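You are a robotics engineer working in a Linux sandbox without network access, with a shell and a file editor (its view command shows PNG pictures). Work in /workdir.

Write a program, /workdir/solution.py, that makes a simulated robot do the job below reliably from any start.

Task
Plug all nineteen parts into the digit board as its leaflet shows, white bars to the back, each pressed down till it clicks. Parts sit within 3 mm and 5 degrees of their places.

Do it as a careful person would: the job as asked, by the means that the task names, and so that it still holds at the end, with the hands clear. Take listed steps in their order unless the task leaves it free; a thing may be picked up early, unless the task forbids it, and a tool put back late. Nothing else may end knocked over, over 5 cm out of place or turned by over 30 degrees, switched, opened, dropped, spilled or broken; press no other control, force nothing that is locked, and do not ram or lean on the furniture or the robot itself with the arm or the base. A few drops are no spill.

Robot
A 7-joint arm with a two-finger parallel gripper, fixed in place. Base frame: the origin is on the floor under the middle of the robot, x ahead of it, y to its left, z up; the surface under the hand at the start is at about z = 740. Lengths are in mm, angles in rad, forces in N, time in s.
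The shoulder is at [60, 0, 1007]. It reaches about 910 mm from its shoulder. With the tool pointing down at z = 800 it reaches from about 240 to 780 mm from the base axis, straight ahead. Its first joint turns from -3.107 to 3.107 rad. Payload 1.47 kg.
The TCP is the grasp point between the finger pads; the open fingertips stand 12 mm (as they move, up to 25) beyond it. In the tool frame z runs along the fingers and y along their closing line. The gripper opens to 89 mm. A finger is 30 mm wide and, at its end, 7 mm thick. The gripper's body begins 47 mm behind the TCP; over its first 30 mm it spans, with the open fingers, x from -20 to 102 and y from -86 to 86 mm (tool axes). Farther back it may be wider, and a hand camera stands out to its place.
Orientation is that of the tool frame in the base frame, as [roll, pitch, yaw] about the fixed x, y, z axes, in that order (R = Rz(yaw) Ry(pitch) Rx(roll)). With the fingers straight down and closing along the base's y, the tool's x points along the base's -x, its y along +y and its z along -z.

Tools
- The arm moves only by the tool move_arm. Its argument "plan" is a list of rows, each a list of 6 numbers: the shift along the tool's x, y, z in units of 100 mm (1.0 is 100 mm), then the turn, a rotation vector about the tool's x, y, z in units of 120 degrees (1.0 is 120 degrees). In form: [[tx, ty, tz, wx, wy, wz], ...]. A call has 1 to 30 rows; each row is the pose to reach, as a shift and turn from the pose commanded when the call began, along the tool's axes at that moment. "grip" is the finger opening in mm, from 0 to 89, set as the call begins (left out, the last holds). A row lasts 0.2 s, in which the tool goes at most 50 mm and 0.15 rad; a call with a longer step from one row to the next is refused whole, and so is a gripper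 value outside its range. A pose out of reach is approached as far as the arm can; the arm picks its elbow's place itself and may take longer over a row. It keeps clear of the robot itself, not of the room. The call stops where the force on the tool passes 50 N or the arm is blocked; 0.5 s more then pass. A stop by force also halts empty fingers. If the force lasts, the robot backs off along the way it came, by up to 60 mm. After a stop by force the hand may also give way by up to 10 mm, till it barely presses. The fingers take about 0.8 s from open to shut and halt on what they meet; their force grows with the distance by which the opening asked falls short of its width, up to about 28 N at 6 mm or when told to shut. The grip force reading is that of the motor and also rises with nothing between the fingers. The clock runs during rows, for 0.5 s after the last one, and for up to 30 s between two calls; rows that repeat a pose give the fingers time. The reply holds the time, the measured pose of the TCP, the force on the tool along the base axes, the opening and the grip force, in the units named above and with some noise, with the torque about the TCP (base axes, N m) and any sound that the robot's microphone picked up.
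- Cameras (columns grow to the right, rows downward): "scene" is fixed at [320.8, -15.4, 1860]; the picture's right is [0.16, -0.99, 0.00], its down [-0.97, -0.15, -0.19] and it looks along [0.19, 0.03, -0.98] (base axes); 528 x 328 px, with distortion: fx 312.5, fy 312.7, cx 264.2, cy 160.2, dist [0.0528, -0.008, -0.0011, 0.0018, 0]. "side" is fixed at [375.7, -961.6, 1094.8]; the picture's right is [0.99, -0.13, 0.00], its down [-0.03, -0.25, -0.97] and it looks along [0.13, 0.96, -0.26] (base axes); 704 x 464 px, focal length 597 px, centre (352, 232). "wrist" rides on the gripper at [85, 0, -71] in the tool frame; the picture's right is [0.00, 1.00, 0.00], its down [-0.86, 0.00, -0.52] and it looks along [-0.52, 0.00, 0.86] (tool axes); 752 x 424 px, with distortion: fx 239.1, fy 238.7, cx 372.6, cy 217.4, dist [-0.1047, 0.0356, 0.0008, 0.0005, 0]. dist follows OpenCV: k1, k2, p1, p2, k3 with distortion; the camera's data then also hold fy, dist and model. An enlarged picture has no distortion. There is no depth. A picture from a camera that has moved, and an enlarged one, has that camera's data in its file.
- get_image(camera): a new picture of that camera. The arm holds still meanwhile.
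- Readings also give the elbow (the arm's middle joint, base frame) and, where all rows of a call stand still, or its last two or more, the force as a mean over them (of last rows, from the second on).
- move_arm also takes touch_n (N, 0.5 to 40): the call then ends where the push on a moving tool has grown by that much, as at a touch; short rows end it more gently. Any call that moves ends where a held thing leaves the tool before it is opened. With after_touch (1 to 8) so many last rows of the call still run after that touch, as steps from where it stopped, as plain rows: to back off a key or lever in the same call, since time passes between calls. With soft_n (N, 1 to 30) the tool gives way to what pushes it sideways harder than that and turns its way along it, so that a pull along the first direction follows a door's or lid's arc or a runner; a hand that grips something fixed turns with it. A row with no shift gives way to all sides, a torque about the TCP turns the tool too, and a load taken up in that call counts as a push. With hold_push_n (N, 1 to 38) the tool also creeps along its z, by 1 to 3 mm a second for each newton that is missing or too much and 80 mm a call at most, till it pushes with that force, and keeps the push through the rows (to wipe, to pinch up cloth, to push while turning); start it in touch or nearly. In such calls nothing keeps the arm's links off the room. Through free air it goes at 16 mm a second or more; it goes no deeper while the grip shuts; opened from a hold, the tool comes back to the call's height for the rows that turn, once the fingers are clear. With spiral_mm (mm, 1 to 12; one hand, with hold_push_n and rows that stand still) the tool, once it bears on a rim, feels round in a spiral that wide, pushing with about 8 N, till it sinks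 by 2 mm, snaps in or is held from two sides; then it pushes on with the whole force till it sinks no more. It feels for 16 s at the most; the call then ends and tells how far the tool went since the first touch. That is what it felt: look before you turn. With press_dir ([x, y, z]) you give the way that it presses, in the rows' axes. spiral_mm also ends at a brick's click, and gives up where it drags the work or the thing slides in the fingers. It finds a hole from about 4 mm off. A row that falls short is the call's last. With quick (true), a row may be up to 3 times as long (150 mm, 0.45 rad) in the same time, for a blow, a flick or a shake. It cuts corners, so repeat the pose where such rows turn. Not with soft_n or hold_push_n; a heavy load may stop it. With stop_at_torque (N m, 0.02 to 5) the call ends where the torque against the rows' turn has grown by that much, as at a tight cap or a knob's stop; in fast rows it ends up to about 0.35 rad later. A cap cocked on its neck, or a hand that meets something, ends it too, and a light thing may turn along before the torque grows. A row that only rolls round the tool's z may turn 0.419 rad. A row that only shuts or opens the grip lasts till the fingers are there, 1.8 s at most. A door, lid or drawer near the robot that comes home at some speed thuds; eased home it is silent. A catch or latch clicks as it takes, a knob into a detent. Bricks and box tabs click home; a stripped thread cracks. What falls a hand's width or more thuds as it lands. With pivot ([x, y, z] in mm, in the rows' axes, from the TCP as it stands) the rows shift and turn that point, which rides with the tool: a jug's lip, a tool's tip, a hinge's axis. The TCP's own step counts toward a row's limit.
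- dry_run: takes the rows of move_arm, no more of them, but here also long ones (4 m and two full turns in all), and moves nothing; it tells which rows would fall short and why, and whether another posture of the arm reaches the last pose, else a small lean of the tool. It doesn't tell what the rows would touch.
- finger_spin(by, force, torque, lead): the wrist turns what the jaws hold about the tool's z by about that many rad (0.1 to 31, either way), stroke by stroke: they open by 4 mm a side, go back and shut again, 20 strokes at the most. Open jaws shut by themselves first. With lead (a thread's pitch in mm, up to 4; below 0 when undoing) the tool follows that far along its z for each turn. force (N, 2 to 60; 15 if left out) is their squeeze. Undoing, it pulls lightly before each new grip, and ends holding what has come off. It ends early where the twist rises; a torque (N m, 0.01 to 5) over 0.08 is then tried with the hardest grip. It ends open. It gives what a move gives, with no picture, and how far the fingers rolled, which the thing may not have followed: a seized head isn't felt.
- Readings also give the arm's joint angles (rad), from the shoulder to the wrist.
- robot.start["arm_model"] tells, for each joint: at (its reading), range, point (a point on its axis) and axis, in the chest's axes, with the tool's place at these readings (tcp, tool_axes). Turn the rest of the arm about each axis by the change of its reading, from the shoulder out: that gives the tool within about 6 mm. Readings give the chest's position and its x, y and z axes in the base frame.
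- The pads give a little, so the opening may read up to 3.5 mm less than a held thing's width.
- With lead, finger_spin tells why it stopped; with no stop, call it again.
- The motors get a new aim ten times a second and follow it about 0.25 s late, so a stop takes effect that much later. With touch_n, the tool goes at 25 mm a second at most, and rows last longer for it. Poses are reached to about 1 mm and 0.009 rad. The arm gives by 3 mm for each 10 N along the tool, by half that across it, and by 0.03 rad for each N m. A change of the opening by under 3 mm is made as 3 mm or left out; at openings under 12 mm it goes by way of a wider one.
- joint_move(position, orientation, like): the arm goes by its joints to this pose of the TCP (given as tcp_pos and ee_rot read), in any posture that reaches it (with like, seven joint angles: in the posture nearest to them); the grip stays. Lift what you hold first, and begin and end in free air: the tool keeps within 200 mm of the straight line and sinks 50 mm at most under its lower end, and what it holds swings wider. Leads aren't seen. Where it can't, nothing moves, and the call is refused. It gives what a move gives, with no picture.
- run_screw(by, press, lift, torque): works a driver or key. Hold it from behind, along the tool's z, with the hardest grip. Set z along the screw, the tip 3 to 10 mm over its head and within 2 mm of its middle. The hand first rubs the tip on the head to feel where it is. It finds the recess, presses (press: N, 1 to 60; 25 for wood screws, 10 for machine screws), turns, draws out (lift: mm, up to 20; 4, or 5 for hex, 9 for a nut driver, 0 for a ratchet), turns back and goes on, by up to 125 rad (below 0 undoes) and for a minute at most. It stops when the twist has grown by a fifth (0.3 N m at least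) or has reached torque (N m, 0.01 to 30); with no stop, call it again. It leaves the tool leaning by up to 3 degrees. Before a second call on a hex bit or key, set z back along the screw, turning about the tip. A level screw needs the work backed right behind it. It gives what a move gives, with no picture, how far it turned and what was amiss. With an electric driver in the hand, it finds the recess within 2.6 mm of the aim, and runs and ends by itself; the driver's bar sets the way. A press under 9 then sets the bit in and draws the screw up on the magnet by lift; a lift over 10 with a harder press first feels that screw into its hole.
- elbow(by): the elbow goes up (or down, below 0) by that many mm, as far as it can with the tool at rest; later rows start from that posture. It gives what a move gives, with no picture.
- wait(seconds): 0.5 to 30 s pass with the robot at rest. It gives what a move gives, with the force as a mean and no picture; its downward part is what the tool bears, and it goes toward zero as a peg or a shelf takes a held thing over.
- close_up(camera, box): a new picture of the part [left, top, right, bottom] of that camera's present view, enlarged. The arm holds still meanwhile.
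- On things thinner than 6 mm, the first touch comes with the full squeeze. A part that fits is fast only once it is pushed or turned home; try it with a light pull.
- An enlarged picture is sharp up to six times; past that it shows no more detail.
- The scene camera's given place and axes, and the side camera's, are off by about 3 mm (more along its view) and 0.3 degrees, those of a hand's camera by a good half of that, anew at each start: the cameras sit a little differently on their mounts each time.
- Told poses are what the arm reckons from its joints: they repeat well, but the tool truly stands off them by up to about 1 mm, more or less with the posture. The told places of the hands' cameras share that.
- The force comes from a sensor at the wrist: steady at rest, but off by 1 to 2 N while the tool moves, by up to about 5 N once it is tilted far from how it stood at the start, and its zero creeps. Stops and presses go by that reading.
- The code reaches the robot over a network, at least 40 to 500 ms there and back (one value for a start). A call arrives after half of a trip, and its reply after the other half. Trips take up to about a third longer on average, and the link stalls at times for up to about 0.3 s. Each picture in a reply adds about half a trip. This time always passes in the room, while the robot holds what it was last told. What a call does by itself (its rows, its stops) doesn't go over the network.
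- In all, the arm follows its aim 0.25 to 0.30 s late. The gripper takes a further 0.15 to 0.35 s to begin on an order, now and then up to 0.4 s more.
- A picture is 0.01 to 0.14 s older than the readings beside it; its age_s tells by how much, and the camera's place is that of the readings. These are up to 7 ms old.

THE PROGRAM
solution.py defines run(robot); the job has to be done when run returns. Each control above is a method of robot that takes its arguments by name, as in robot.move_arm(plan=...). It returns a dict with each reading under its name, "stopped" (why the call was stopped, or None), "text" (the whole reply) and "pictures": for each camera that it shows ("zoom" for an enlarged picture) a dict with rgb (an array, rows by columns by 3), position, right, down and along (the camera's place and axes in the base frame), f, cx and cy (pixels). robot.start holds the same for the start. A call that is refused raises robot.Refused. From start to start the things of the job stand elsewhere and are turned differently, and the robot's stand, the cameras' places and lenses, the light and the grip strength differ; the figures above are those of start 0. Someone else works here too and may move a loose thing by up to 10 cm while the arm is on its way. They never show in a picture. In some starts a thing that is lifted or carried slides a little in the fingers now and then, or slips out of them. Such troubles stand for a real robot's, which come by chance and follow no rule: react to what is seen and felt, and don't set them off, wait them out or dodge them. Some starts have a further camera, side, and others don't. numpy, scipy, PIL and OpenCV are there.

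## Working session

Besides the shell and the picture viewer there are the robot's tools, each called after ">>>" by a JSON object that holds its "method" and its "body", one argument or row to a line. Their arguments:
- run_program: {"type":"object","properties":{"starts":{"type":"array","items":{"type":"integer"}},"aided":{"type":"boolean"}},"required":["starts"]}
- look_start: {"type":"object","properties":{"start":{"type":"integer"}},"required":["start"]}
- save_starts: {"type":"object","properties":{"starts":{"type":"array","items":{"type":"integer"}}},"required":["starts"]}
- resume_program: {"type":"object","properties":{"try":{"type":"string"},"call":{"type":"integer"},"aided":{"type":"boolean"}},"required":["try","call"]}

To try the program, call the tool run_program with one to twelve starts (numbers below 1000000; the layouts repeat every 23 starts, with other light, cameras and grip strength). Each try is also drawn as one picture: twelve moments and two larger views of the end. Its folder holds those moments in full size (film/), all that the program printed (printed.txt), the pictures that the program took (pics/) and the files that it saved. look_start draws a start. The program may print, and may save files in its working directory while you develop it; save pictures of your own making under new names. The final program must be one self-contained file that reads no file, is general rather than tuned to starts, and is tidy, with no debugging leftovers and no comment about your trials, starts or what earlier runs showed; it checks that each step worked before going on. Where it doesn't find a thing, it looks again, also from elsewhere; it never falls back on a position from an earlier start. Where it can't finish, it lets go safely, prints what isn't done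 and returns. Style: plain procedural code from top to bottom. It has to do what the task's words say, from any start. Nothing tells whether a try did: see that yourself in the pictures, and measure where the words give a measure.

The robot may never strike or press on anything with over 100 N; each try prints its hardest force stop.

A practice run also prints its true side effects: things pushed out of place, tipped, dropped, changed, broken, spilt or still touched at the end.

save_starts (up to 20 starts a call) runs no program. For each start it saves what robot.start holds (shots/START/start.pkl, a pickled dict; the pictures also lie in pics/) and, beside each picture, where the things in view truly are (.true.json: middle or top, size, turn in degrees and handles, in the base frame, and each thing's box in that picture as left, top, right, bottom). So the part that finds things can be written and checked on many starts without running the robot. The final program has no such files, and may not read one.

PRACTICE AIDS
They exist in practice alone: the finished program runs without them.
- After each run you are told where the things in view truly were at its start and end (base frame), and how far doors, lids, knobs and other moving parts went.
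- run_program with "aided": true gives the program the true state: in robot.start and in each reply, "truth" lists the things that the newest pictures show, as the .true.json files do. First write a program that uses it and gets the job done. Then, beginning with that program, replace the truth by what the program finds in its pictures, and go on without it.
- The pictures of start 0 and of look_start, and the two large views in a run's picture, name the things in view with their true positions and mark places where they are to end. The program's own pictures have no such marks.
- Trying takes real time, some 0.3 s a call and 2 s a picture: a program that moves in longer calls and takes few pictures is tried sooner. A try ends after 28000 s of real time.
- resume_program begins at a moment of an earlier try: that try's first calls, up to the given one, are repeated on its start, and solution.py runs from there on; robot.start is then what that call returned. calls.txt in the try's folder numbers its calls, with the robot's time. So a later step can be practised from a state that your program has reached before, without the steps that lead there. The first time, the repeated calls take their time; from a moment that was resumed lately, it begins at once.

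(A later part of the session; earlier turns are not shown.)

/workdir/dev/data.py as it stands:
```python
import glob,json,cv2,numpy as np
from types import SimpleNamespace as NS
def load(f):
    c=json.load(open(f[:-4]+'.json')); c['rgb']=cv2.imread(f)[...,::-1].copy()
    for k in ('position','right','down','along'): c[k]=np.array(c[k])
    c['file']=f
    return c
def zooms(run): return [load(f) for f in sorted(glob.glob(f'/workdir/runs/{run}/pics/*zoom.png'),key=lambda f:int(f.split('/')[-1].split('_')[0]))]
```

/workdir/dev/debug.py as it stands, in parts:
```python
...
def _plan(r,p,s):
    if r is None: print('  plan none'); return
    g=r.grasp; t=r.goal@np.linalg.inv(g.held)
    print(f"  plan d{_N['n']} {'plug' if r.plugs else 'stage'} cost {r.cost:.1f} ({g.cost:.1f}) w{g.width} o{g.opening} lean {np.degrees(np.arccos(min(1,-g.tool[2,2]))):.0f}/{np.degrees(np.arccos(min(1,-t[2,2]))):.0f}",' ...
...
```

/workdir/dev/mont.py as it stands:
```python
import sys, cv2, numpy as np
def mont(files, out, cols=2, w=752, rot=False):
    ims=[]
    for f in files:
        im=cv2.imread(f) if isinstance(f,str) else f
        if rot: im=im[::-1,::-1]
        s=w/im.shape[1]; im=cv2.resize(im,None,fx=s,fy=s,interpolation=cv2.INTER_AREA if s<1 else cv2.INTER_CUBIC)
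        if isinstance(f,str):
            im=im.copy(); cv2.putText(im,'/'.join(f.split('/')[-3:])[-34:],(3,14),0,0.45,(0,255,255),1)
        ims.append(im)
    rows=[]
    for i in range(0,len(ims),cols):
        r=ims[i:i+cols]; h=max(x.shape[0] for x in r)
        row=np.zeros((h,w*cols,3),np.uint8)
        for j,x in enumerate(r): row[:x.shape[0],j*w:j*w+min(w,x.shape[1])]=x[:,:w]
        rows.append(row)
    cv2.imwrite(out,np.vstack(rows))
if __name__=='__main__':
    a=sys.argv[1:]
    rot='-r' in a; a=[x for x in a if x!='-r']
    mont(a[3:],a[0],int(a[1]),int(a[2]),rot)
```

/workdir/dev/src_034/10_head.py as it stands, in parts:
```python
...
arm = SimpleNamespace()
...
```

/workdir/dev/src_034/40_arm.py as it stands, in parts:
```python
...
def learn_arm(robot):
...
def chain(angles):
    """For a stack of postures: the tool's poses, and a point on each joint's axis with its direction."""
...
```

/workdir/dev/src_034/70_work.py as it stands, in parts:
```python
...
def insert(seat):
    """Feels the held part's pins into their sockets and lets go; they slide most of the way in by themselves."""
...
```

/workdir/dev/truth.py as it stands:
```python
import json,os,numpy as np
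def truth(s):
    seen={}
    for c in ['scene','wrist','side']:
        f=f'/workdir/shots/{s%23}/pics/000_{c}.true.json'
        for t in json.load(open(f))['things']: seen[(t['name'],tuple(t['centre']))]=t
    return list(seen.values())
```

View /tmp/hit.png

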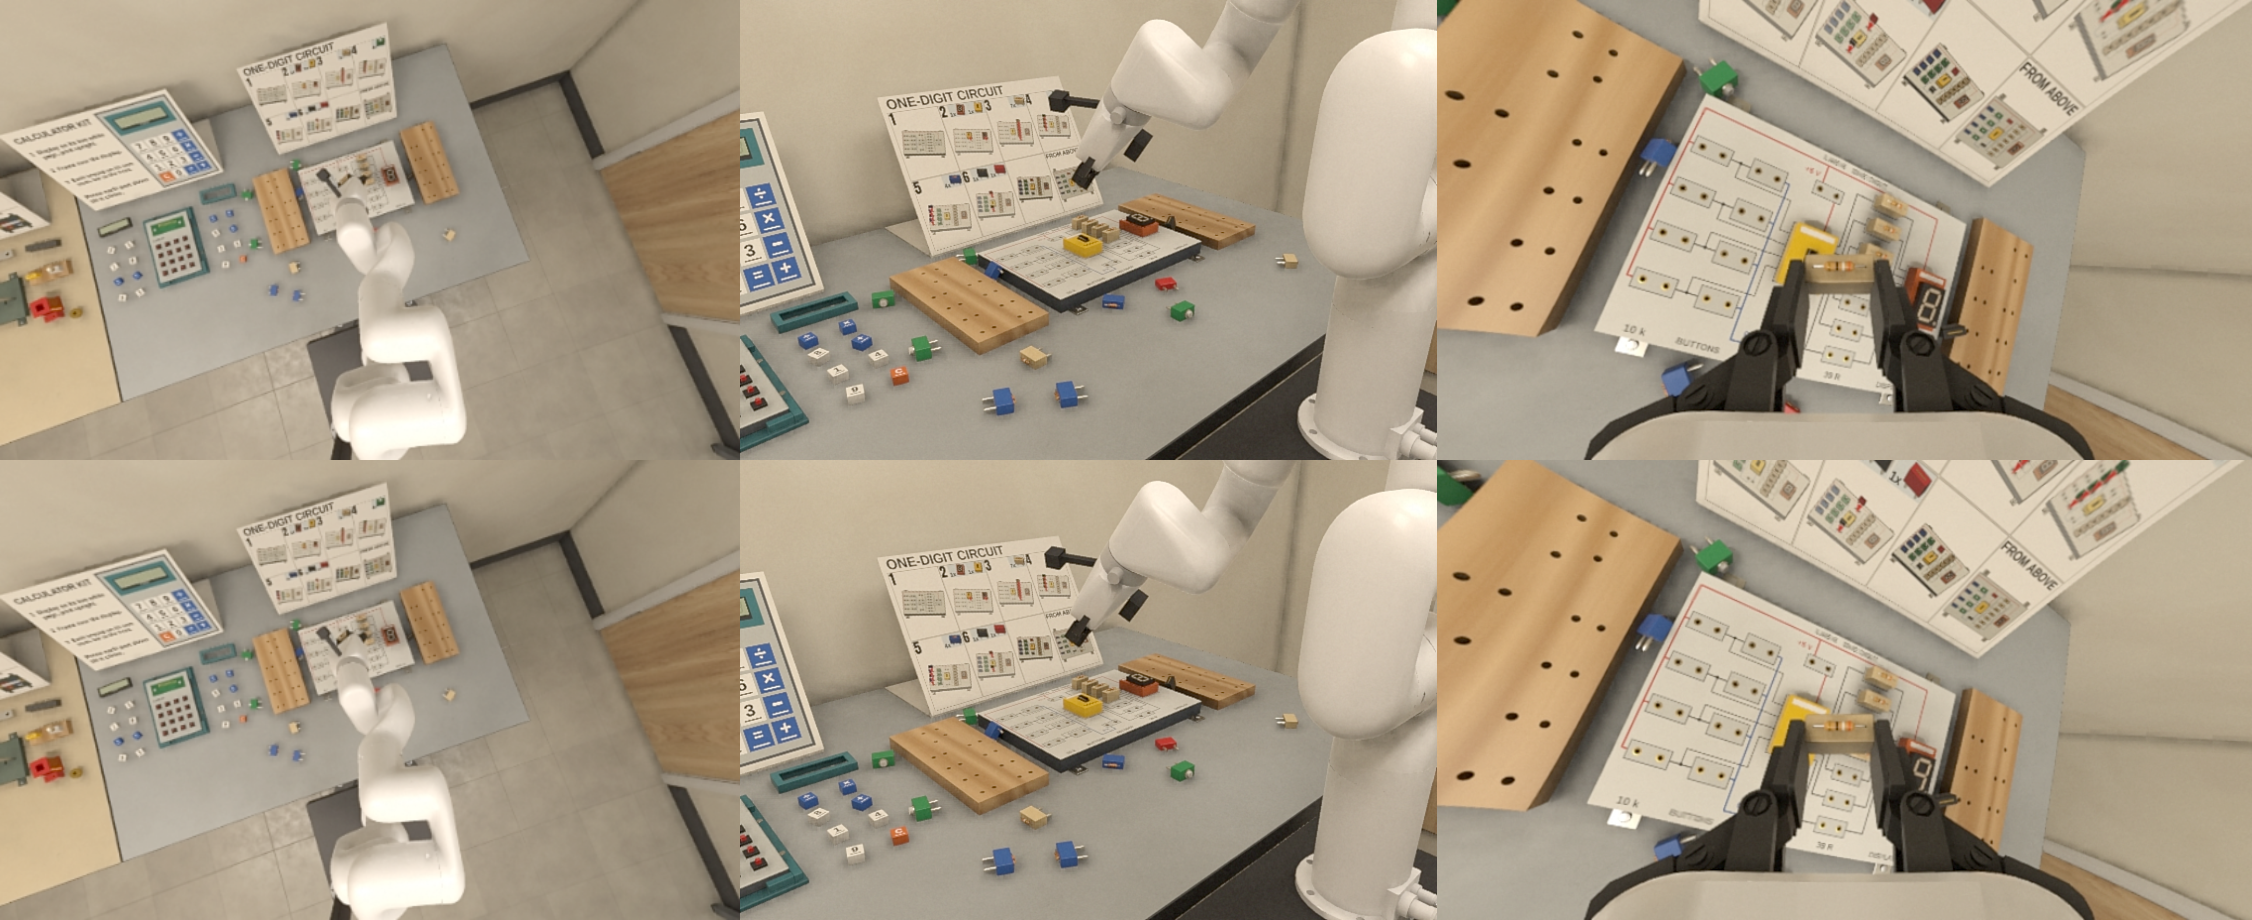

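```bash
cd /workdir && cat > dev/s1.py <<'EOF'
import sys; sys.path.insert(0,'/workdir/dev')
from lib import *
np.set_printoptions(precision=3)
learn_arm(SimpleNamespace(start=pickle.load(open('/workdir/shots/7/start.pkl','rb'))))
def sig(a):
    a=np.atleast_2d(a); f,p,x=chain(a)
    J=np.concatenate([np.cross(x,f[:,None,:3,3]-p)/300,x],2)
    return np.linalg.svd(J,compute_uv=False)[:,-1]
if __name__=='__main__':
    A=np.array([[0.529, 0.016, 0.066, 2.423, -0.449, 1.1, -0.588],[-0.009, -0.033, -0.218, 2.569, -0.616, -0.089, -0.056],[-0.176, -0.049, -0.206, 2.513, -0.696, -0.14, -0.007]])
    print(sig(A), chain(A)[0][:,:3,3], arm.low, arm.high)
    print('leg 1',sig(np.linspace(A[0],A[1],12)))
    Q=np.array([pickle.load(open(f,'rb'))['angles'] for f in glob.glob('/workdir/runs/0[23][057]_*/d*_plan.pkl')])
    print(len(Q),'look postures',np.percentile(sig(Q),[0,1,5,25,50]))
    for j5 in (0,-0.6,-1.2):
        print('j5',j5,' rows j2, cols j6', np.arange(-.6,.61,.1))
        for j2 in (-.4,-.2,-.1,0,.1,.2,.4):
            print(f'{j2:5.1f}',sig(np.array([[0,j2,0,2.57,j5,j6,0] for j6 in np.arange(-.6,.61,.1)])))
EOF
python3 dev/s1.py; grep -l -E "swing was stopped|didn't get where" runs/*/printed.txt | tr '\n' ' '; grep -h -E "STOP|SHORT" runs/02[3-9]*/printed.txt runs/030*/printed.txt | cut -c1-260
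```

```text
[0.477 0.03  0.018] [[ 375.287  116.368  842.513]
 [ 563.142  -57.484  912.784]
 [ 574.038 -129.905  954.641]] [-2.904 -1.875 -2.904  0.098 -2.904 -1.508 -2.904] [2.904 1.909 2.904 3.009 2.904 2.957 2.904]
leg 1 [0.477 0.472 0.456 0.417 0.368 0.316 0.265 0.214 0.165 0.118 0.072 0.03 ]
562 look postures [0.05  0.09  0.182 0.307 0.434]
j5 0  rows j2, cols j6 [-0.6 -0.5 -0.4 -0.3 -0.2 -0.1 -0.   0.1  0.2  0.3  0.4  0.5  0.6]
 -0.4 [0.187 0.171 0.159 0.152 0.154 0.163 0.181 0.205 0.235 0.27  0.308 0.348 0.391]
 -0.2 [0.166 0.139 0.113 0.092 0.081 0.087 0.108 0.141 0.179 0.223 0.269 0.318 0.369]
 -0.1 [0.163 0.133 0.101 0.07  0.046 0.047 0.076 0.116 0.16  0.208 0.258 0.311 0.365]
  0.0 [0.168 0.135 0.101 0.064 0.026 0.015 0.058 0.104 0.152 0.203 0.256 0.312 0.369]
  0.1 [0.178 0.147 0.114 0.081 0.053 0.046 0.072 0.113 0.16  0.211 0.265 0.322 0.38 ]
  0.2 [0.195 0.166 0.138 0.112 0.093 0.091 0.108 0.141 0.183 0.232 0.285 0.342 0.4  ]
  0.4 [0.238 0.218 0.201 0.188 0.182 0.186 0.201 0.227 0.262 0.305 0.354 0.408 0.464]
j5 -0.6  rows j2, cols j6 [-0.6 -0.5 -0.4 -0.3 -0.2 -0.1 -0.   0.1  0.2  0.3  0.4  0.5  0.6]
 -0.4 [0.17  0.15  0.133 0.123 0.121 0.13  0.148 0.173 0.203 0.237 0.274 0.313 0.353]
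 -0.2 [0.156 0.127 0.1   0.077 0.064 0.07  0.093 0.126 0.163 0.204 0.246 0.29  0.335]
 -0.1 [0.154 0.123 0.091 0.06  0.035 0.04  0.071 0.109 0.15  0.194 0.239 0.284 0.331]
  0.0 [0.157 0.125 0.091 0.056 0.019 0.019 0.06  0.101 0.145 0.19  0.236 0.283 0.33 ]
  0.1 [0.163 0.132 0.099 0.067 0.039 0.037 0.067 0.106 0.149 0.193 0.24  0.287 0.334]
  0.2 [0.172 0.143 0.114 0.087 0.069 0.068 0.089 0.122 0.161 0.204 0.249 0.295 0.341]
  0.4 [0.197 0.174 0.154 0.138 0.13  0.133 0.147 0.172 0.203 0.24  0.279 0.32  0.361]
j5 -1.2  rows j2, cols j6 [-0.6 -0.5 -0.4 -0.3 -0.2 -0.1 -0.   0.1  0.2  0.3  0.4  0.5  0.6]
 -0.4 [0.147 0.117 0.088 0.063 0.05  0.06  0.086 0.118 0.153 0.189 0.226 0.264 0.302]
 -0.2 [0.145 0.113 0.081 0.049 0.027 0.039 0.07  0.106 0.143 0.18  0.219 0.257 0.296]
 -0.1 [0.145 0.112 0.079 0.046 0.015 0.03  0.065 0.102 0.14  0.178 0.217 0.255 0.294]
  0.0 [0.145 0.113 0.079 0.045 0.009 0.027 0.063 0.101 0.139 0.177 0.216 0.255 0.294]
  0.1 [0.146 0.114 0.08  0.047 0.016 0.029 0.064 0.101 0.139 0.177 0.216 0.255 0.293]
  0.2 [0.147 0.115 0.083 0.051 0.027 0.037 0.068 0.104 0.141 0.179 0.217 0.256 0.294]
  0.4 [0.151 0.12  0.09  0.064 0.049 0.056 0.082 0.114 0.149 0.185 0.222 0.26  0.297]
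runs/016_start0/printed.txt runs/018_start0/printed.txt runs/023_start7/printed.txt runs/023_start8/printed.txt runs/024_start8/printed.txt runs/032_start83/printed.txt runs/034_start99/printed.txt    SHORT [ 590.3 -107.3  867.6] [585.7, -106.8, 849.5] [-0.2, 0.1, -0.2] [-0.211, 0.367, 0.012, 1.915, -0.007, 0.878, -0.195] ["joints allow a turn about the tool's z of: [3.84, -3.491]"]
   SHORT [590.2  32.4 860.7] [586.6, 31.6, 842.8] [0.2, -0.2, -0.1] [0.054, 0.347, 0.007, 1.965, -0.003, 0.841, 0.066] ["joints allow a turn about the tool's z of: [3.665, -3.665]"]
   SHORT [674.3 -35.  860.5] [668.9, -34.6, 839.3] [-0.1, -0.2, -0.2] [-0.07, 0.609, 0.016, 1.564, -0.01, 0.983, -0.052] ["joints allow a turn about the tool's z of: [3.491, -3.491]"]
   SHORT [646.4 -35.2 860.6] [641.5, -35.1, 841.0] [-0.2, 0.4, -0.3] [-0.086, 0.518, 0.03, 1.707, -0.021, 0.929, -0.051] ["joints allow a turn about the tool's z of: [3.665, -3.491]"]
   SHORT [618.4 -35.6 860.6] [613.6, -35.2, 842.6] [0.1, 0.5, -0.2] [-0.087, 0.429, 0.026, 1.843, -0.014, 0.881, -0.056] ["joints allow a turn about the tool's z of: [3.665, -3.665]"]
   SHORT [591.2 -35.2 859.4] [586.0, -34.4, 842.3] [-0.1, 0.4, -0.1] [-0.093, 0.349, 0.028, 1.965, -0.012, 0.841, -0.063] ["joints allow a turn about the tool's z of: [3.84, -3.665]"]
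   SHORT [563.2 -35.1 859.1] [557.9, -34.5, 843.2] [-0.6, 0.7, -0.4] [-0.086, 0.265, 0.016, 2.082, 0.0, 0.805, -0.072] ["joints allow a turn about the tool's z of: [3.316, -3.142]"]
   SHORT [534.5 -35.  860.6] [530.2, -35.8, 843.9] [-0.4, -0.1, 0.0] [-0.04, 0.187, -0.035, 2.189, 0.007, 0.78, -0.08] ["joints allow a turn about the tool's z of: [3.142, -2.967]"]
   SHORT [506.1 -35.5 860.4] [501.6, -35.0, 845.1] [-0.4, 0.4, -0.3] [-0.094, 0.099, 0.016, 2.302, -0.005, 0.749, -0.077] ["joints allow a turn about the tool's z of: [3.142, -2.967]"]
   SHORT [653.6  94.6 860.6] [648.6, 94.3, 839.8] [-0.2, 0.2, -0.5] [0.166, 0.567, -0.005, 1.63, -0.003, 0.963, 0.159] ["joints allow a turn about the tool's z of: [3.316, -3.665]"]
   SHORT [611.9  95.1 860.5] [606.3, 94.1, 841.7] [-0.1, 0.6, -0.2] [0.169, 0.429, 0.0, 1.843, 0.005, 0.883, 0.171] ["joints allow a turn about the tool's z of: [3.491, -3.84]"]
   SHORT [570.   95.5 859.3] [564.5, 94.4, 842.6] [-0.2, 0.5, -0.4] [0.185, 0.312, 0.0, 2.016, -0.003, 0.833, 0.187] ["joints allow a turn about the tool's z of: [3.491, -3.84]"]
   SHORT [527.4  94.9 860.6] [522.6, 94.6, 843.9] [0.0, 0.3, -0.3] [0.239, 0.188, -0.038, 2.187, 0.009, 0.78, 0.197] ["joints allow a turn about the tool's z of: [2.967, -3.316]"]
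   SHORT [654.1 149.4 859.3] [648.6, 148.1, 839.8] [-0.6, 0.5, -0.3] [0.239, 0.606, 0.009, 1.566, -0.005, 0.991, 0.248] ["joints allow a turn about the tool's z of: [3.316, -3.665]"]
   SHORT [611.8 148.7 859.3] [606.1, 147.4, 841.2] [-0.3, -0.1, -0.6] [0.26, 0.463, 0.002, 1.796, 0.0, 0.89, 0.262] ["joints allow a turn about the tool's z of: [3.316, -3.84]"]
   SHORT [569.4 149.7 859.3] [563.7, 147.6, 842.9] [-0.6, 0.4, -0.2] [0.284, 0.342, 0.002, 1.972, -0.005, 0.84, 0.291] ["joints allow a turn about the tool's z of: [3.316, -4.014]"]
   SHORT [527.2 149.1 860.6] [522.2, 147.5, 844.5] [-0.5, 0.3, -0.1] [0.314, 0.223, -0.003, 2.138, -0.005, 0.792, 0.316] ["joints allow a turn about the tool's z of: [2.793, -3.491]"]
   SHORT [662.1  33.1 862.4] [657.3, 32.7, 842.2] [-0.7, 0.2, -0.2] [0.082, 0.569, -0.031, 1.621, 0.017, 0.967, 0.042] ["joints allow a turn about the tool's z of: [3.491, -3.665]"]
   SHORT [517.9  32.8 862.5] [513.1, 32.1, 846.4] [-0.3, 0.0, 0.0] [0.087, 0.127, -0.016, 2.262, -0.002, 0.759, 0.077] ["joints allow a turn about the tool's z of: [2.967, -3.142]"]
   SHORT [ 589.6 -257.3  867. ] [584.8, -254.6, 846.9] [0.0, 0.4, -0.5] [-0.456, 0.517, 0.005, 1.689, -0.005, 0.955, -0.445] ["joints allow a turn about the tool's z of: [4.014, -3.142]"]
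   SHORT [ 589.6 -117.6  859.8] [585.0, -116.4, 841.9] [-0.1, 0.6, 0.1] [-0.208, 0.386, -0.012, 1.908, 0.003, 0.869, -0.222] ["joints allow a turn about the tool's z of: [3.84, -3.491]"]
   SHORT [ 674.2 -186.5  858.5] [669.6, -184.7, 838.6] [-0.1, 0.2, -0.5] [-0.295, 0.71, 0.002, 1.398, 0.0, 1.049, -0.295] ["joints allow a turn about the tool's z of: [3.665, -3.142]"]
   SHORT [ 645.9 -186.1  859.9] [641.0, -184.1, 838.9] [-0.2, 0.1, -0.8] [-0.307, 0.613, 0.0, 1.56, 0.002, 0.986, -0.309] ["joints allow a turn about the tool's z of: [3.84, -3.142]"]
   SHORT [ 725.65 -511.2   835.51] [725.0, -510.5, 830.9] [0.5, -1.5, 0.3] [-0.668, 1.162, 0.009, 0.902, 0.197, 0.426, 1.274] ["joints allow a turn about the tool's z of: [2.094, -4.712]"]
   SHORT [ 618.9 -185.4  858.7] [613.6, -184.2, 840.6] [-0.3, 0.0, -0.1] [-0.33, 0.522, 0.009, 1.702, -0.002, 0.93, -0.321] ["joints allow a turn about the tool's z of: [3.84, -3.316]"]
   SHORT [ 590.  -185.2  859.8] [585.8, -184.4, 840.7] [0.1, 0.6, 0.1] [-0.339, 0.443, 0.0, 1.826, 0.005, 0.89, -0.34] ["joints allow a turn about the tool's z of: [4.014, -3.316]"]
   STOP stopped in row 4: the held thing left the tool; the commanded pose is now the measured one [556.7, -182.9, 822.6] [-0.1, 0.7, -0.4]
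   STOP stopped in row 3: the held thing left the tool; the commanded pose is now the measured one [529.5, -183.4, 820.7] [-0.3, 0.8, -0.4]
   STOP stopped in row 4: the held thing left the tool; the commanded pose is now the measured one [501.1, -183.7, 824.5] [-0.5, 1.0, -0.6]
   SHORT [653.8 -55.7 858.6] [648.0, -54.9, 839.6] [-0.3, 0.8, -0.8] [-0.099, 0.552, 0.007, 1.658, -0.002, 0.955, -0.089] ["joints allow a turn about the tool's z of: [3.665, -3.491]"]
   SHORT [611.1 -55.7 860. ] [606.3, -55.2, 840.5] [-0.5, 1.1, -0.6] [-0.094, 0.417, -0.007, 1.868, 0.003, 0.871, -0.099] ["joints allow a turn about the tool's z of: [3.84, -3.491]"]
   SHORT [568.7 -55.7 859.9] [563.8, -55.3, 842.3] [-0.4, 1.0, -0.7] [-0.099, 0.288, -0.01, 2.054, 0.007, 0.81, -0.112] ["joints allow a turn about the tool's z of: [3.316, -3.665]"]
   SHORT [527.9 -55.5 860. ] [523.1, -54.8, 843.7] [-0.3, 1.0, -0.4] [-0.12, 0.173, 0.002, 2.208, 0.0, 0.777, -0.122] ["joints allow a turn about the tool's z of: [3.316, -2.967]"]
   SHORT [654.2  -1.5 858.4] [648.6, -1.5, 839.7] [-0.3, 0.6, -0.5] [-0.005, 0.541, 0.005, 1.672, -0.007, 0.944, 0.007] ["joints allow a turn about the tool's z of: [3.491, -3.491]"]
   SHORT [611.8  -1.3 858.5] [607.3, -1.5, 841.9] [0.1, 0.7, -0.8] [0.021, 0.41, -0.024, 1.873, 0.009, 0.873, -0.005] ["joints allow a turn about the tool's z of: [3.665, -3.665]"]
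   SHORT [569.2  -1.4 860.1] [564.4, -1.4, 842.1] [-0.2, 0.6, -0.9] [-0.033, 0.286, 0.031, 2.058, -0.012, 0.813, 0.003] ["joints allow a turn about the tool's z of: [3.142, -3.665]"]
   SHORT [527.   -1.1 860. ] [522.0, -1.3, 842.6] [0.0, 0.6, -0.6] [-0.033, 0.161, 0.031, 2.232, -0.007, 0.761, -0.002] ["joints allow a turn about the tool's z of: [3.142, -3.142]"]
   SHORT [ 662.8 -118.1  860.4] [657.1, -117.2, 840.7] [-0.1, 0.4, -0.9] [-0.194, 0.604, -0.002, 1.569, 0.005, 0.983, -0.195] ["joints allow a turn about the tool's z of: [3.665, -3.316]"]
   SHORT [ 518.2 -118.   860.6] [513.3, -116.7, 844.8] [-0.2, 0.4, -1.2] [-0.202, 0.173, -0.051, 2.206, 0.016, 0.773, -0.265] ["joints allow a turn about the tool's z of: [3.316, -2.793]"]
   SHORT [ 590.4 -208.4  868. ] [585.9, -207.4, 849.8] [0.8, 0.8, 0.2] [-0.375, 0.452, 0.0, 1.782, 0.0, 0.922, -0.375] ["joints allow a turn about the tool's z of: [4.014, -3.316]"]
   SHORT [591.2 -68.6 859.4] [586.3, -67.9, 843.8] [0.8, 0.7, 0.0] [-0.133, 0.36, 0.003, 1.943, 0.0, 0.857, -0.129] ["joints allow a turn about the tool's z of: [3.84, -3.491]"]
   SHORT [ 675.5 -136.6  859.7] [671.1, -135.9, 840.7] [0.6, 0.6, 0.3] [-0.218, 0.667, -0.002, 1.463, 0.002, 1.028, -0.216] ["joints allow a turn about the tool's z of: [3.665, -3.142]"]
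   SHORT [ 647.3 -136.6  859.7] [641.9, -135.8, 840.4] [0.5, 0.5, -0.3] [-0.236, 0.567, 0.009, 1.63, -0.003, 0.958, -0.229] ["joints allow a turn about the tool's z of: [3.84, -3.316]"]
   SHORT [ 619.2 -136.6  859.7] [614.2, -135.6, 841.8] [0.3, 0.6, -0.4] [-0.234, 0.48, -0.007, 1.763, 0.007, 0.913, -0.246] ["joints allow a turn about the tool's z of: [3.84, -3.316]"]
   SHORT [ 591.6 -136.9  859.7] [586.7, -135.5, 843.0] [0.4, 0.7, -0.4] [-0.251, 0.398, -0.002, 1.888, 0.005, 0.869, -0.258] ["joints allow a turn about the tool's z of: [3.84, -3.491]"]
   SHORT [ 561.7 -136.3  861. ] [556.8, -135.3, 844.0] [0.4, 0.8, 0.1] [-0.264, 0.309, -0.002, 2.018, 0.0, 0.824, -0.267] ["joints allow a turn about the tool's z of: [3.491, -2.967]"]
   SHORT [ 535.7 -136.6  859.5] [530.4, -135.1, 843.6] [0.4, 0.3, -0.4] [-0.298, 0.237, 0.019, 2.119, -0.009, 0.798, -0.276] ["joints allow a turn about the tool's z of: [3.491, -3.491]"]
   SHORT [ 507.5 -136.7  859.7] [502.0, -134.7, 844.4] [0.3, 0.6, -0.6] [-0.286, 0.159, -0.012, 2.225, 0.005, 0.771, -0.3] ["joints allow a turn about the tool's z of: [3.491, -2.793]"]
   SHORT [654.4  -6.4 861. ] [648.7, -6.0, 841.1] [0.3, 0.8, -0.7] [-0.016, 0.541, 0.007, 1.667, -0.007, 0.953, -0.003] ["joints allow a turn about the tool's z of: [3.491, -3.491]"]
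   SHORT [612.5  -7.  859.8] [608.0, -6.2, 842.7] [0.5, 0.7, -0.5] [-0.033, 0.412, 0.023, 1.869, -0.007, 0.874, -0.009] ["joints allow a turn about the tool's z of: [3.665, -3.665]"]
   SHORT [570.3  -6.1 860.9] [564.6, -6.0, 843.4] [0.0, 1.1, -0.4] [-0.023, 0.281, 0.01, 2.059, -0.005, 0.812, -0.009] ["joints allow a turn about the tool's z of: [3.665, -3.142]"]
   SHORT [528.8  -6.5 859.6] [523.0, -6.1, 844.9] [0.2, 0.5, -0.1] [-0.014, 0.161, 0.0, 2.222, 0.005, 0.773, -0.019] ["joints allow a turn about the tool's z of: [3.142, -3.142]"]
   SHORT [653.5  48.  860.8] [648.8, 46.9, 840.9] [-0.1, 0.5, -0.4] [0.101, 0.541, -0.026, 1.67, 0.019, 0.939, 0.068] ["joints allow a turn about the tool's z of: [3.491, -3.665]"]
   SHORT [611.9  48.  861. ] [605.9, 47.8, 842.3] [0.0, 0.4, -0.2] [0.091, 0.407, -0.003, 1.88, 0.0, 0.862, 0.087] ["joints allow a turn about the tool's z of: [3.491, -3.665]"]
   SHORT [569.7  48.4 860.9] [564.6, 47.6, 843.0] [0.0, 0.7, -0.7] [0.101, 0.291, -0.007, 2.046, 0.002, 0.822, 0.091] ["joints allow a turn about the tool's z of: [3.142, -3.316]"]
   SHORT [528.1  47.7 861. ] [522.3, 47.3, 844.4] [0.0, 0.8, -0.2] [0.133, 0.162, -0.031, 2.224, 0.009, 0.764, 0.096] ["joints allow a turn about the tool's z of: [2.967, -3.142]"]
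   SHORT [636.86 -66.28 793.95] [638.1, -67.2, 797.3] [-1.3, -0.9, 4.1] [-0.204, 0.602, -0.019, 2.354, -0.293, -0.7, 0.075] ["joints allow a turn about the tool's z of: [5.411, -5.061]"]
   SHORT [636.86 -66.28 806.52] [636.2, -65.0, 802.9] [0.2, 0.1, -0.4] [-0.22, 0.572, -0.007, 2.365, -0.319, -0.672, 0.091] ["joints allow a turn about the tool's z of: [5.411, -5.061]"]
   SHORT [662.4 -68.6 863.1] [657.9, -67.7, 842.3] [-0.4, 0.5, -1.0] [-0.119, 0.578, 0.005, 1.606, -0.002, 0.97, -0.113] ["joints allow a turn about the tool's z of: [3.665, -3.491]"]
   SHORT [518.3 -68.3 863. ] [513.3, -67.6, 847.2] [-0.6, 0.5, -0.7] [-0.12, 0.14, -0.028, 2.244, 0.003, 0.768, -0.154] ["joints allow a turn about the tool's z of: [3.316, -2.967]"]
   SHORT [ 589.6 -258.5  865.3] [584.7, -256.2, 846.7] [0.1, -0.3, -0.8] [-0.456, 0.518, 0.0, 1.686, 0.002, 0.956, -0.452] ["joints allow a turn about the tool's z of: [4.014, -3.142]"]
   SHORT [ 589.2 -117.5  859.8] [584.5, -116.7, 841.1] [0.0, -0.1, -0.7] [-0.206, 0.384, -0.016, 1.915, 0.014, 0.862, -0.234] ["joints allow a turn about the tool's z of: [3.84, -3.491]"]
   SHORT [ 674.1 -186.8  858.4] [668.9, -184.5, 838.3] [0.0, -0.3, -0.8] [-0.295, 0.705, 0.0, 1.407, -0.002, 1.042, -0.291] ["joints allow a turn about the tool's z of: [3.665, -3.142]"]
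   SHORT [ 645.2 -186.3  859.7] [640.0, -184.4, 839.3] [-0.2, 0.0, -0.5] [-0.307, 0.607, 0.0, 1.567, 0.002, 0.983, -0.307] ["joints allow a turn about the tool's z of: [3.84, -3.142]"]
   SHORT [ 616.8 -186.3  859.8] [612.2, -184.7, 839.6] [0.2, 0.2, -1.0] [-0.326, 0.52, 0.003, 1.707, -0.002, 0.929, -0.325] ["joints allow a turn about the tool's z of: [3.84, -3.316]"]
   SHORT [ 589.7 -186.4  858.6] [583.5, -184.5, 840.4] [-0.2, 0.1, -0.5] [-0.34, 0.435, 0.002, 1.84, 0.005, 0.881, -0.344] ["joints allow a turn about the tool's z of: [4.014, -3.316]"]
   SHORT [ 561.5 -187.3  858.7] [556.3, -184.4, 841.4] [0.0, 0.4, -0.8] [-0.36, 0.356, 0.002, 1.957, 0.003, 0.841, -0.356] ["joints allow a turn about the tool's z of: [4.014, -3.316]"]
   SHORT [ 533.3 -186.6  859.7] [528.2, -184.7, 841.8] [-0.2, 0.5, -0.3] [-0.358, 0.281, -0.019, 2.065, 0.009, 0.81, -0.38] ["joints allow a turn about the tool's z of: [4.014, -2.793]"]
   SHORT [ 505.1 -186.1  859.8] [500.5, -184.1, 843.2] [-0.1, 0.5, -0.4] [-0.405, 0.201, 0.009, 2.175, 0.005, 0.773, -0.4] ["joints allow a turn about the tool's z of: [3.491, -2.793]"]
< truncated lines 99-496 >
...urn about the tool's z of: [3.491, -3.491]"]
   SHORT [646.1 -36.6 860.6] [640.3, -35.9, 841.0] [0.2, 0.1, 0.2] [-0.056, 0.511, -0.005, 1.717, 0.002, 0.92, -0.059] ["joints allow a turn about the tool's z of: [3.665, -3.491]"]
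   SHORT [599.6  -36.62 830.9 ] [600.0, -36.2, 827.4] [-0.4, 0.3, 0.1] [-0.11, 0.269, 0.051, 2.34, 0.119, 0.099, -0.178] ["joints allow a turn about the tool's z of: [4.014, -3.84]"]
   SHORT [618.9 -36.6 859.3] [613.1, -36.5, 842.9] [0.2, 0.0, 0.4] [-0.056, 0.426, -0.012, 1.847, 0.009, 0.88, -0.073] ["joints allow a turn about the tool's z of: [3.665, -3.665]"]
   SHORT [590.5 -36.7 860.5] [585.5, -36.2, 843.1] [0.5, 0.2, 0.2] [-0.037, 0.344, -0.035, 1.972, 0.019, 0.834, -0.08] ["joints allow a turn about the tool's z of: [3.84, -3.142]"]
   STOP stopped in row 8: it sank and bears again, or is held from two sides; the commanded pose i [541.6, -36.8, 796.7] [0.0, 0.5, 2.3]
   SHORT [562.2 -36.1 860.5] [558.0, -35.5, 844.5] [0.3, 0.1, -0.3] [-0.077, 0.264, 0.007, 2.08, -0.005, 0.808, -0.063] ["joints allow a turn about the tool's z of: [3.84, -3.142]"]
   SHORT [535.  -36.5 859.1] [530.0, -36.0, 844.5] [0.5, 0.4, 0.2] [-0.08, 0.182, 0.003, 2.197, -0.002, 0.771, -0.075] ["joints allow a turn about the tool's z of: [3.142, -2.967]"]
   SHORT [506.2 -36.5 860.5] [501.9, -36.1, 845.5] [0.4, 0.0, 0.4] [-0.105, 0.098, 0.023, 2.304, -0.003, 0.747, -0.079] ["joints allow a turn about the tool's z of: [3.142, -2.967]"]
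   SHORT [653.4  94.  860.4] [648.4, 93.2, 840.9] [0.3, -0.1, 0.1] [0.159, 0.56, -0.002, 1.641, -0.002, 0.953, 0.159] ["joints allow a turn about the tool's z of: [3.316, -3.665]"]
   SHORT [611.5  93.7 860.5] [606.5, 93.4, 842.5] [0.5, 0.0, 0.0] [0.18, 0.428, -0.012, 1.843, 0.003, 0.881, 0.171] ["joints allow a turn about the tool's z of: [3.491, -3.84]"]
   SHORT [569.7  93.5 860.7] [565.5, 93.1, 843.2] [0.4, -0.4, -0.2] [0.188, 0.311, -0.005, 2.018, 0.0, 0.829, 0.18] ["joints allow a turn about the tool's z of: [3.491, -3.84]"]
   SHORT [527.5  93.4 860.6] [522.8, 92.8, 843.9] [0.7, -0.8, 0.2] [0.209, 0.187, -0.012, 2.19, 0.0, 0.777, 0.201] ["joints allow a turn about the tool's z of: [2.967, -3.316]"]
   SHORT [653.5 147.6 860.6] [648.7, 146.8, 840.1] [1.1, -0.3, 0.3] [0.248, 0.599, -0.003, 1.58, 0.002, 0.977, 0.246] ["joints allow a turn about the tool's z of: [3.316, -3.665]"]
   SHORT [612.1 147.9 859.2] [607.2, 146.8, 841.9] [0.6, 0.0, 0.3] [0.262, 0.466, 0.0, 1.787, 0.0, 0.901, 0.26] ["joints allow a turn about the tool's z of: [3.316, -3.84]"]
   SHORT [569.6 147.9 859.2] [564.7, 146.7, 843.3] [1.1, 0.2, -0.3] [0.281, 0.34, 0.002, 1.976, 0.0, 0.834, 0.286] ["joints allow a turn about the tool's z of: [3.316, -4.014]"]
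   SHORT [527.4 148.1 859.1] [523.0, 146.4, 844.1] [0.4, 0.0, 0.2] [0.323, 0.227, -0.016, 2.133, 0.002, 0.798, 0.305] ["joints allow a turn about the tool's z of: [2.793, -3.491]"]
   SHORT [662.7  32.  861.2] [657.1, 31.7, 842.6] [0.3, -0.5, 0.1] [0.056, 0.564, -0.003, 1.63, -0.002, 0.956, 0.056] ["joints allow a turn about the tool's z of: [3.491, -3.665]"]
   SHORT [518.9  32.  861.1] [513.7, 31.9, 847.1] [1.2, 0.3, 0.3] [0.129, 0.131, -0.059, 2.253, 0.009, 0.77, 0.066] ["joints allow a turn about the tool's z of: [2.967, -3.142]"]
   SHORT [ 589.9 -108.   867.3] [585.3, -107.1, 849.9] [0.3, 0.1, 0.4] [-0.209, 0.367, 0.01, 1.911, -0.009, 0.881, -0.197] ["joints allow a turn about the tool's z of: [3.84, -3.491]"]
   SHORT [589.8  33.8 858.3] [585.2, 32.2, 842.6] [-0.1, 0.3, 0.3] [0.031, 0.347, 0.033, 1.967, -0.019, 0.843, 0.075] ["joints allow a turn about the tool's z of: [3.142, -3.665]"]
   SHORT [674.4 -35.6 858.8] [669.5, -35.3, 840.6] [0.5, 0.4, 0.5] [-0.072, 0.611, 0.017, 1.557, -0.016, 0.988, -0.047] ["joints allow a turn about the tool's z of: [3.491, -3.491]"]
   SHORT [646.5 -35.5 858.8] [641.2, -35.3, 841.2] [0.4, 0.0, 0.2] [-0.072, 0.517, 0.014, 1.707, -0.01, 0.93, -0.054] ["joints allow a turn about the tool's z of: [3.665, -3.491]"]
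   SHORT [617.9 -35.1 858.8] [613.1, -34.8, 842.6] [0.3, -0.1, 0.4] [-0.058, 0.428, -0.005, 1.845, 0.0, 0.881, -0.066] ["joints allow a turn about the tool's z of: [3.665, -3.665]"]
   SHORT [589.9 -35.8 860.4] [585.5, -35.0, 842.6] [0.2, 0.0, 0.1] [-0.073, 0.347, 0.007, 1.967, -0.002, 0.84, -0.07] ["joints allow a turn about the tool's z of: [3.84, -3.665]"]
   SHORT [562.2 -35.9 859. ] [557.3, -35.3, 843.9] [0.1, 0.1, 0.4] [-0.082, 0.262, 0.01, 2.086, 0.002, 0.805, -0.072] ["joints allow a turn about the tool's z of: [3.84, -3.142]"]
   SHORT [534.5 -35.3 858.8] [530.1, -35.5, 844.8] [-0.2, 0.3, 0.1] [-0.056, 0.182, -0.021, 2.196, 0.007, 0.773, -0.082] ["joints allow a turn about the tool's z of: [3.142, -2.967]"]
   SHORT [506.6 -35.6 859. ] [501.3, -35.4, 845.6] [0.1, 0.1, 0.2] [-0.101, 0.101, 0.023, 2.299, -0.003, 0.757, -0.079] ["joints allow a turn about the tool's z of: [3.142, -2.967]"]
   SHORT [653.4  95.2 859. ] [648.2, 94.1, 840.9] [0.0, 0.2, 0.3] [0.183, 0.564, -0.03, 1.634, 0.017, 0.96, 0.147] ["joints allow a turn about the tool's z of: [3.316, -3.665]"]
   SHORT [611.3  95.4 858.9] [605.9, 94.1, 842.2] [0.5, -0.1, 0.2] [0.178, 0.431, -0.009, 1.84, 0.002, 0.888, 0.166] ["joints allow a turn about the tool's z of: [3.491, -3.84]"]
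   SHORT [568.   94.4 860.4] [564.0, 93.9, 842.9] [0.4, 0.1, 0.3] [0.206, 0.304, -0.023, 2.03, 0.005, 0.817, 0.183] ["joints allow a turn about the tool's z of: [3.491, -3.84]"]
   SHORT [527.1  94.8 859.3] [521.8, 93.2, 844.0] [0.8, 0.4, 0.0] [0.19, 0.183, 0.009, 2.197, -0.003, 0.771, 0.199] ["joints allow a turn about the tool's z of: [2.967, -3.316]"]
   STOP stopped in row 8: it sank and bears again, or is held from two sides; the commanded pose i [632.4, 147.2, 793.4] [1.7, -0.1, 2.1]
   SHORT [653.  148.9 858.8] [648.3, 147.7, 841.0] [1.0, 0.2, -0.2] [0.244, 0.597, 0.002, 1.578, -0.002, 0.981, 0.244] ["joints allow a turn about the tool's z of: [3.316, -3.665]"]
   SHORT [610.7 148.5 860.5] [606.1, 147.3, 841.6] [0.5, 0.1, 0.1] [0.26, 0.464, 0.003, 1.789, 0.0, 0.901, 0.262] ["joints allow a turn about the tool's z of: [3.316, -3.84]"]
   SHORT [569.1 149.  858.8] [564.9, 147.3, 842.9] [0.9, 0.1, 0.6] [0.283, 0.344, 0.002, 1.97, -0.002, 0.84, 0.286] ["joints allow a turn about the tool's z of: [3.316, -4.014]"]
   SHORT [526.4 148.7 860.4] [521.9, 147.6, 844.5] [0.7, 0.2, 0.4] [0.326, 0.22, -0.017, 2.143, 0.003, 0.785, 0.309] ["joints allow a turn about the tool's z of: [2.793, -3.491]"]
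   SHORT [661.6  32.9 862.5] [656.8, 32.3, 843.2] [0.6, -0.1, 0.4] [0.061, 0.564, -0.007, 1.627, 0.002, 0.963, 0.051] ["joints allow a turn about the tool's z of: [3.491, -3.665]"]
   SHORT [518.   32.6 860.9] [513.4, 31.7, 847.2] [0.5, -0.1, 0.6] [0.082, 0.131, -0.01, 2.255, -0.002, 0.77, 0.07] ["joints allow a turn about the tool's z of: [2.967, -3.142]"]
   SHORT [ 590.3 -156.8  865.9] [585.7, -155.4, 849.1] [-0.2, 0.1, 0.1] [-0.288, 0.398, 0.0, 1.868, 0.003, 0.885, -0.297] ["joints allow a turn about the tool's z of: [4.014, -3.316]"]
   SHORT [590.6 -17.1 860.3] [586.3, -16.8, 842.5] [-0.6, -0.1, -0.3] [-0.03, 0.349, -0.002, 1.962, 0.002, 0.848, -0.028] ["joints allow a turn about the tool's z of: [3.665, -3.665]"]
   SHORT [675.2 -85.  858.7] [670.1, -84.1, 839.6] [-0.4, -0.4, 0.2] [-0.15, 0.63, 0.016, 1.527, -0.012, 0.997, -0.134] ["joints allow a turn about the tool's z of: [3.491, -3.316]"]
   SHORT [ 760.28 -341.6   835.1 ] [759.8, -341.2, 831.6] [-1.2, 0.5, 0.1] [-0.469, 0.89, 0.009, 1.408, -0.236, 0.185, 1.848] ["joints allow a turn about the tool's z of: [1.92, -5.411]"]
   SHORT [647.4 -85.5 858.8] [642.5, -84.3, 841.2] [-0.3, 0.2, 0.0] [-0.148, 0.538, 0.005, 1.676, -0.002, 0.942, -0.147] ["joints allow a turn about the tool's z of: [3.665, -3.491]"]
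   SHORT [618.3 -85.4 860.3] [613.8, -83.7, 842.0] [-0.1, 0.9, 0.6] [-0.15, 0.447, 0.0, 1.817, 0.0, 0.89, -0.147] ["joints allow a turn about the tool's z of: [3.84, -3.491]"]
   SHORT [591.2 -85.6 859. ] [586.2, -84.5, 842.6] [-0.4, 0.0, 0.9] [-0.157, 0.365, -0.003, 1.939, 0.003, 0.852, -0.166] ["joints allow a turn about the tool's z of: [3.84, -3.491]"]
   SHORT [562.6 -85.3 858.8] [557.8, -84.4, 843.7] [0.2, 0.3, 0.9] [-0.171, 0.279, 0.002, 2.063, 0.005, 0.806, -0.176] ["joints allow a turn about the tool's z of: [3.84, -2.967]"]
   SHORT [534.6 -85.  860.3] [530.5, -84.9, 844.3] [-0.4, 0.5, 0.5] [-0.202, 0.201, 0.024, 2.169, 0.0, 0.78, -0.185] ["joints allow a turn about the tool's z of: [3.316, -2.967]"]
   SHORT [506.5 -85.9 858.8] [502.8, -84.7, 844.9] [-0.6, 0.6, 0.9] [-0.187, 0.124, -0.005, 2.271, 0.007, 0.759, -0.197] ["joints allow a turn about the tool's z of: [3.316, -2.793]"]
   SHORT [653.8  45.5 858.9] [648.7, 45.0, 841.3] [-0.5, 0.5, 0.7] [0.058, 0.546, 0.021, 1.662, -0.014, 0.949, 0.084] ["joints allow a turn about the tool's z of: [3.491, -3.665]"]
   STOP stopped in row 8: it sank and bears again, or is held from two sides; the commanded pose i [589.1, 42.9, 790.2] [-2.1, 0.4, 1.6]
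   SHORT [611.3  45.3 860.2] [606.6, 45.0, 842.6] [-0.5, 0.8, 0.5] [0.096, 0.412, -0.016, 1.869, 0.009, 0.874, 0.073] ["joints allow a turn about the tool's z of: [3.665, -3.665]"]
   SHORT [570.2  45.4 859. ] [565.0, 45.3, 843.3] [0.0, 0.0, 0.4] [0.089, 0.291, -0.002, 2.044, 0.003, 0.822, 0.082] ["joints allow a turn about the tool's z of: [3.142, -3.316]"]
   SHORT [527.5  45.2 860.3] [522.7, 45.0, 844.6] [-0.4, 0.1, 0.1] [0.15, 0.166, -0.052, 2.215, 0.01, 0.773, 0.086] ["joints allow a turn about the tool's z of: [2.967, -3.142]"]
   SHORT [652.9  99.4 858.8] [648.8, 98.7, 840.5] [-0.3, -0.2, 0.4] [0.155, 0.565, 0.012, 1.632, -0.003, 0.958, 0.162] ["joints allow a turn about the tool's z of: [3.316, -3.665]"]
   STOP stopped in row 8: it sank and bears again, or is held from two sides; the commanded pose i [586.6, 97.3, 792.1] [-1.8, 0.4, 1.2]
   SHORT [611.3  99.6 860.3] [606.4, 98.8, 842.0] [-0.4, 0.6, 0.4] [0.175, 0.433, 0.003, 1.838, -0.003, 0.885, 0.183] ["joints allow a turn about the tool's z of: [3.491, -3.84]"]
   STOP stopped in row 8: it sank and bears again, or is held from two sides; the commanded pose i [544.6, 96.9, 792.2] [-1.6, 0.5, 1.2]
   SHORT [569.3  99.4 860.3] [564.8, 98.6, 843.3] [0.0, 0.4, 0.4] [0.19, 0.311, 0.002, 2.016, -0.002, 0.827, 0.195] ["joints allow a turn about the tool's z of: [3.491, -3.84]"]
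   STOP stopped in row 8: it sank and bears again, or is held from two sides; the commanded pose i [503.1, 96.5, 792.4] [-1.4, 1.1, 1.8]
   SHORT [527.4  99.2 860.3] [523.1, 98.7, 843.8] [-0.3, 0.1, 0.3] [0.204, 0.192, 0.005, 2.183, 0.0, 0.78, 0.209] ["joints allow a turn about the tool's z of: [2.967, -3.316]"]
   SHORT [662.4 -16.9 861. ] [657.7, -17.3, 842.3] [-0.6, 0.5, 0.1] [-0.051, 0.564, 0.026, 1.63, -0.014, 0.958, -0.019] ["joints allow a turn about the tool's z of: [3.491, -3.491]"]
   SHORT [517.6 -17.2 862.3] [512.9, -16.4, 846.5] [-0.2, 0.8, 0.2] [-0.012, 0.127, -0.021, 2.258, -0.007, 0.768, -0.031] ["joints allow a turn about the tool's z of: [3.142, -2.967]"]
   SHORT [590.8  -9.  867.5] [586.1, -9.2, 849.3] [0.2, 0.2, 0.0] [-0.017, 0.333, -0.002, 1.963, 0.003, 0.857, -0.017] ["joints allow a turn about the tool's z of: [3.665, -3.665]"]
   SHORT [590.5 131.1 860.6] [585.8, 130.4, 842.7] [0.3, 0.3, -0.2] [0.243, 0.396, 0.0, 1.89, -0.003, 0.874, 0.244] ["joints allow a turn about the tool's z of: [3.491, -3.84]"]
   SHORT [675.1  63.  859.4] [669.5, 62.4, 840.2] [0.6, 0.5, 0.1] [0.11, 0.616, -0.007, 1.55, 0.0, 0.984, 0.106] ["joints allow a turn about the tool's z of: [3.316, -3.491]"]
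   SHORT [646.9  63.3 859.3] [641.5, 62.6, 840.6] [0.1, 0.9, 0.2] [0.112, 0.527, -0.003, 1.695, 0.002, 0.934, 0.108] ["joints allow a turn about the tool's z of: [3.491, -3.665]"]
   SHORT [618.   63.7 860.4] [614.0, 62.4, 842.1] [0.3, 0.6, 0.1] [0.138, 0.44, -0.028, 1.827, 0.01, 0.888, 0.108] ["joints allow a turn about the tool's z of: [3.491, -3.84]"]
   SHORT [591.1  63.1 859.1] [586.4, 62.5, 842.5] [-0.3, 0.2, 0.0] [0.154, 0.354, -0.037, 1.957, 0.016, 0.84, 0.112] ["joints allow a turn about the tool's z of: [3.491, -3.84]"]
   SHORT [562.3  62.4 860.5] [558.5, 62.0, 844.0] [-0.3, 0.2, 0.3] [0.129, 0.276, -0.005, 2.065, -0.002, 0.817, 0.129] ["joints allow a turn about the tool's z of: [3.665, -3.316]"]
   SHORT [535.5  63.8 859. ] [530.6, 62.8, 844.6] [-0.2, 0.6, -0.1] [0.164, 0.195, -0.031, 2.176, 0.007, 0.784, 0.127] ["joints allow a turn about the tool's z of: [2.967, -3.316]"]
   SHORT [507.1  63.6 859.2] [502.5, 62.6, 845.1] [-0.2, 0.5, 0.7] [0.131, 0.108, 0.01, 2.29, -0.005, 0.749, 0.148] ["joints allow a turn about the tool's z of: [2.967, -3.142]"]
   SHORT [654.8 193.8 859.2] [649.6, 191.5, 840.2] [0.2, 0.4, 0.3] [0.321, 0.646, -0.007, 1.499, -0.003, 1.014, 0.318] ["joints allow a turn about the tool's z of: [3.142, -3.665]"]
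   SHORT [612.7 193.4 859.2] [608.1, 192.1, 842.2] [-0.6, -0.5, 0.7] [0.333, 0.511, 0.003, 1.712, 0.0, 0.932, 0.342] ["joints allow a turn about the tool's z of: [3.316, -4.014]"]
   SHORT [570.4 193.3 859.2] [565.8, 191.8, 843.5] [-0.5, 0.1, 1.0] [0.375, 0.389, -0.014, 1.899, 0.009, 0.867, 0.356] ["joints allow a turn about the tool's z of: [3.316, -4.014]"]
   SHORT [528.  193.6 860.5] [523.8, 192.3, 844.6] [-0.5, 0.2, 0.5] [0.393, 0.271, 0.0, 2.073, 0.0, 0.808, 0.396] ["joints allow a turn about the tool's z of: [2.793, -4.189]"]
   STOP stopped in row 8: it sank and bears again, or is held from two sides; the commanded pose i [652.8, 244.8, 795.6] [0.1, -0.1, 2.5]
   STOP stopped in row 4: the held thing left the tool; the commanded pose is now the measured one [649.5, 245.4, 819.6] [0.2, -0.2, 0.6]
   STOP stopped in row 8: it sank and bears again, or is held from two sides; the commanded pose i [589.1, 248.3, 792.9] [0.7, -1.0, 1.8]
   SHORT [612.2 247.5 859.3] [608.3, 244.9, 840.9] [0.4, -0.4, 0.5] [0.421, 0.578, 0.0, 1.609, 0.0, 0.97, 0.421] ["joints allow a turn about the tool's z of: [3.142, -4.014]"]
   SHORT [545.2  247.92 830.4 ] [544.6, 247.9, 826.9] [0.4, -0.3, 0.9] [1.347, 0.546, -0.578, 2.33, 1.054, -0.353, -0.19] ["joints allow a turn about the tool's z of: [3.665, -5.76]"]
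   SHORT [570.3 247.5 859.1] [566.3, 245.6, 842.7] [0.3, 0.0, 0.6] [0.452, 0.456, 0.0, 1.799, -0.003, 0.902, 0.457] ["joints allow a turn about the tool's z of: [3.142, -4.014]"]
   SHORT [527.9 247.3 860.4] [523.8, 245.3, 843.8] [0.1, 0.0, 1.1] [0.49, 0.337, -0.003, 1.977, 0.0, 0.836, 0.494] ["joints allow a turn about the tool's z of: [3.142, -4.189]"]
   SHORT [663.5 131.1 860.9] [659.0, 130.4, 842.5] [0.1, -0.2, 0.5] [0.213, 0.616, 0.002, 1.543, 0.002, 0.995, 0.216] ["joints allow a turn about the tool's z of: [3.316, -3.665]"]
   SHORT [518.9 132.3 861.1] [513.7, 130.7, 846.0] [0.2, -0.4, 0.5] [0.229, 0.187, 0.054, 2.183, -0.017, 0.787, 0.3] ["joints allow a turn about the tool's z of: [2.793, -3.491]"]
```

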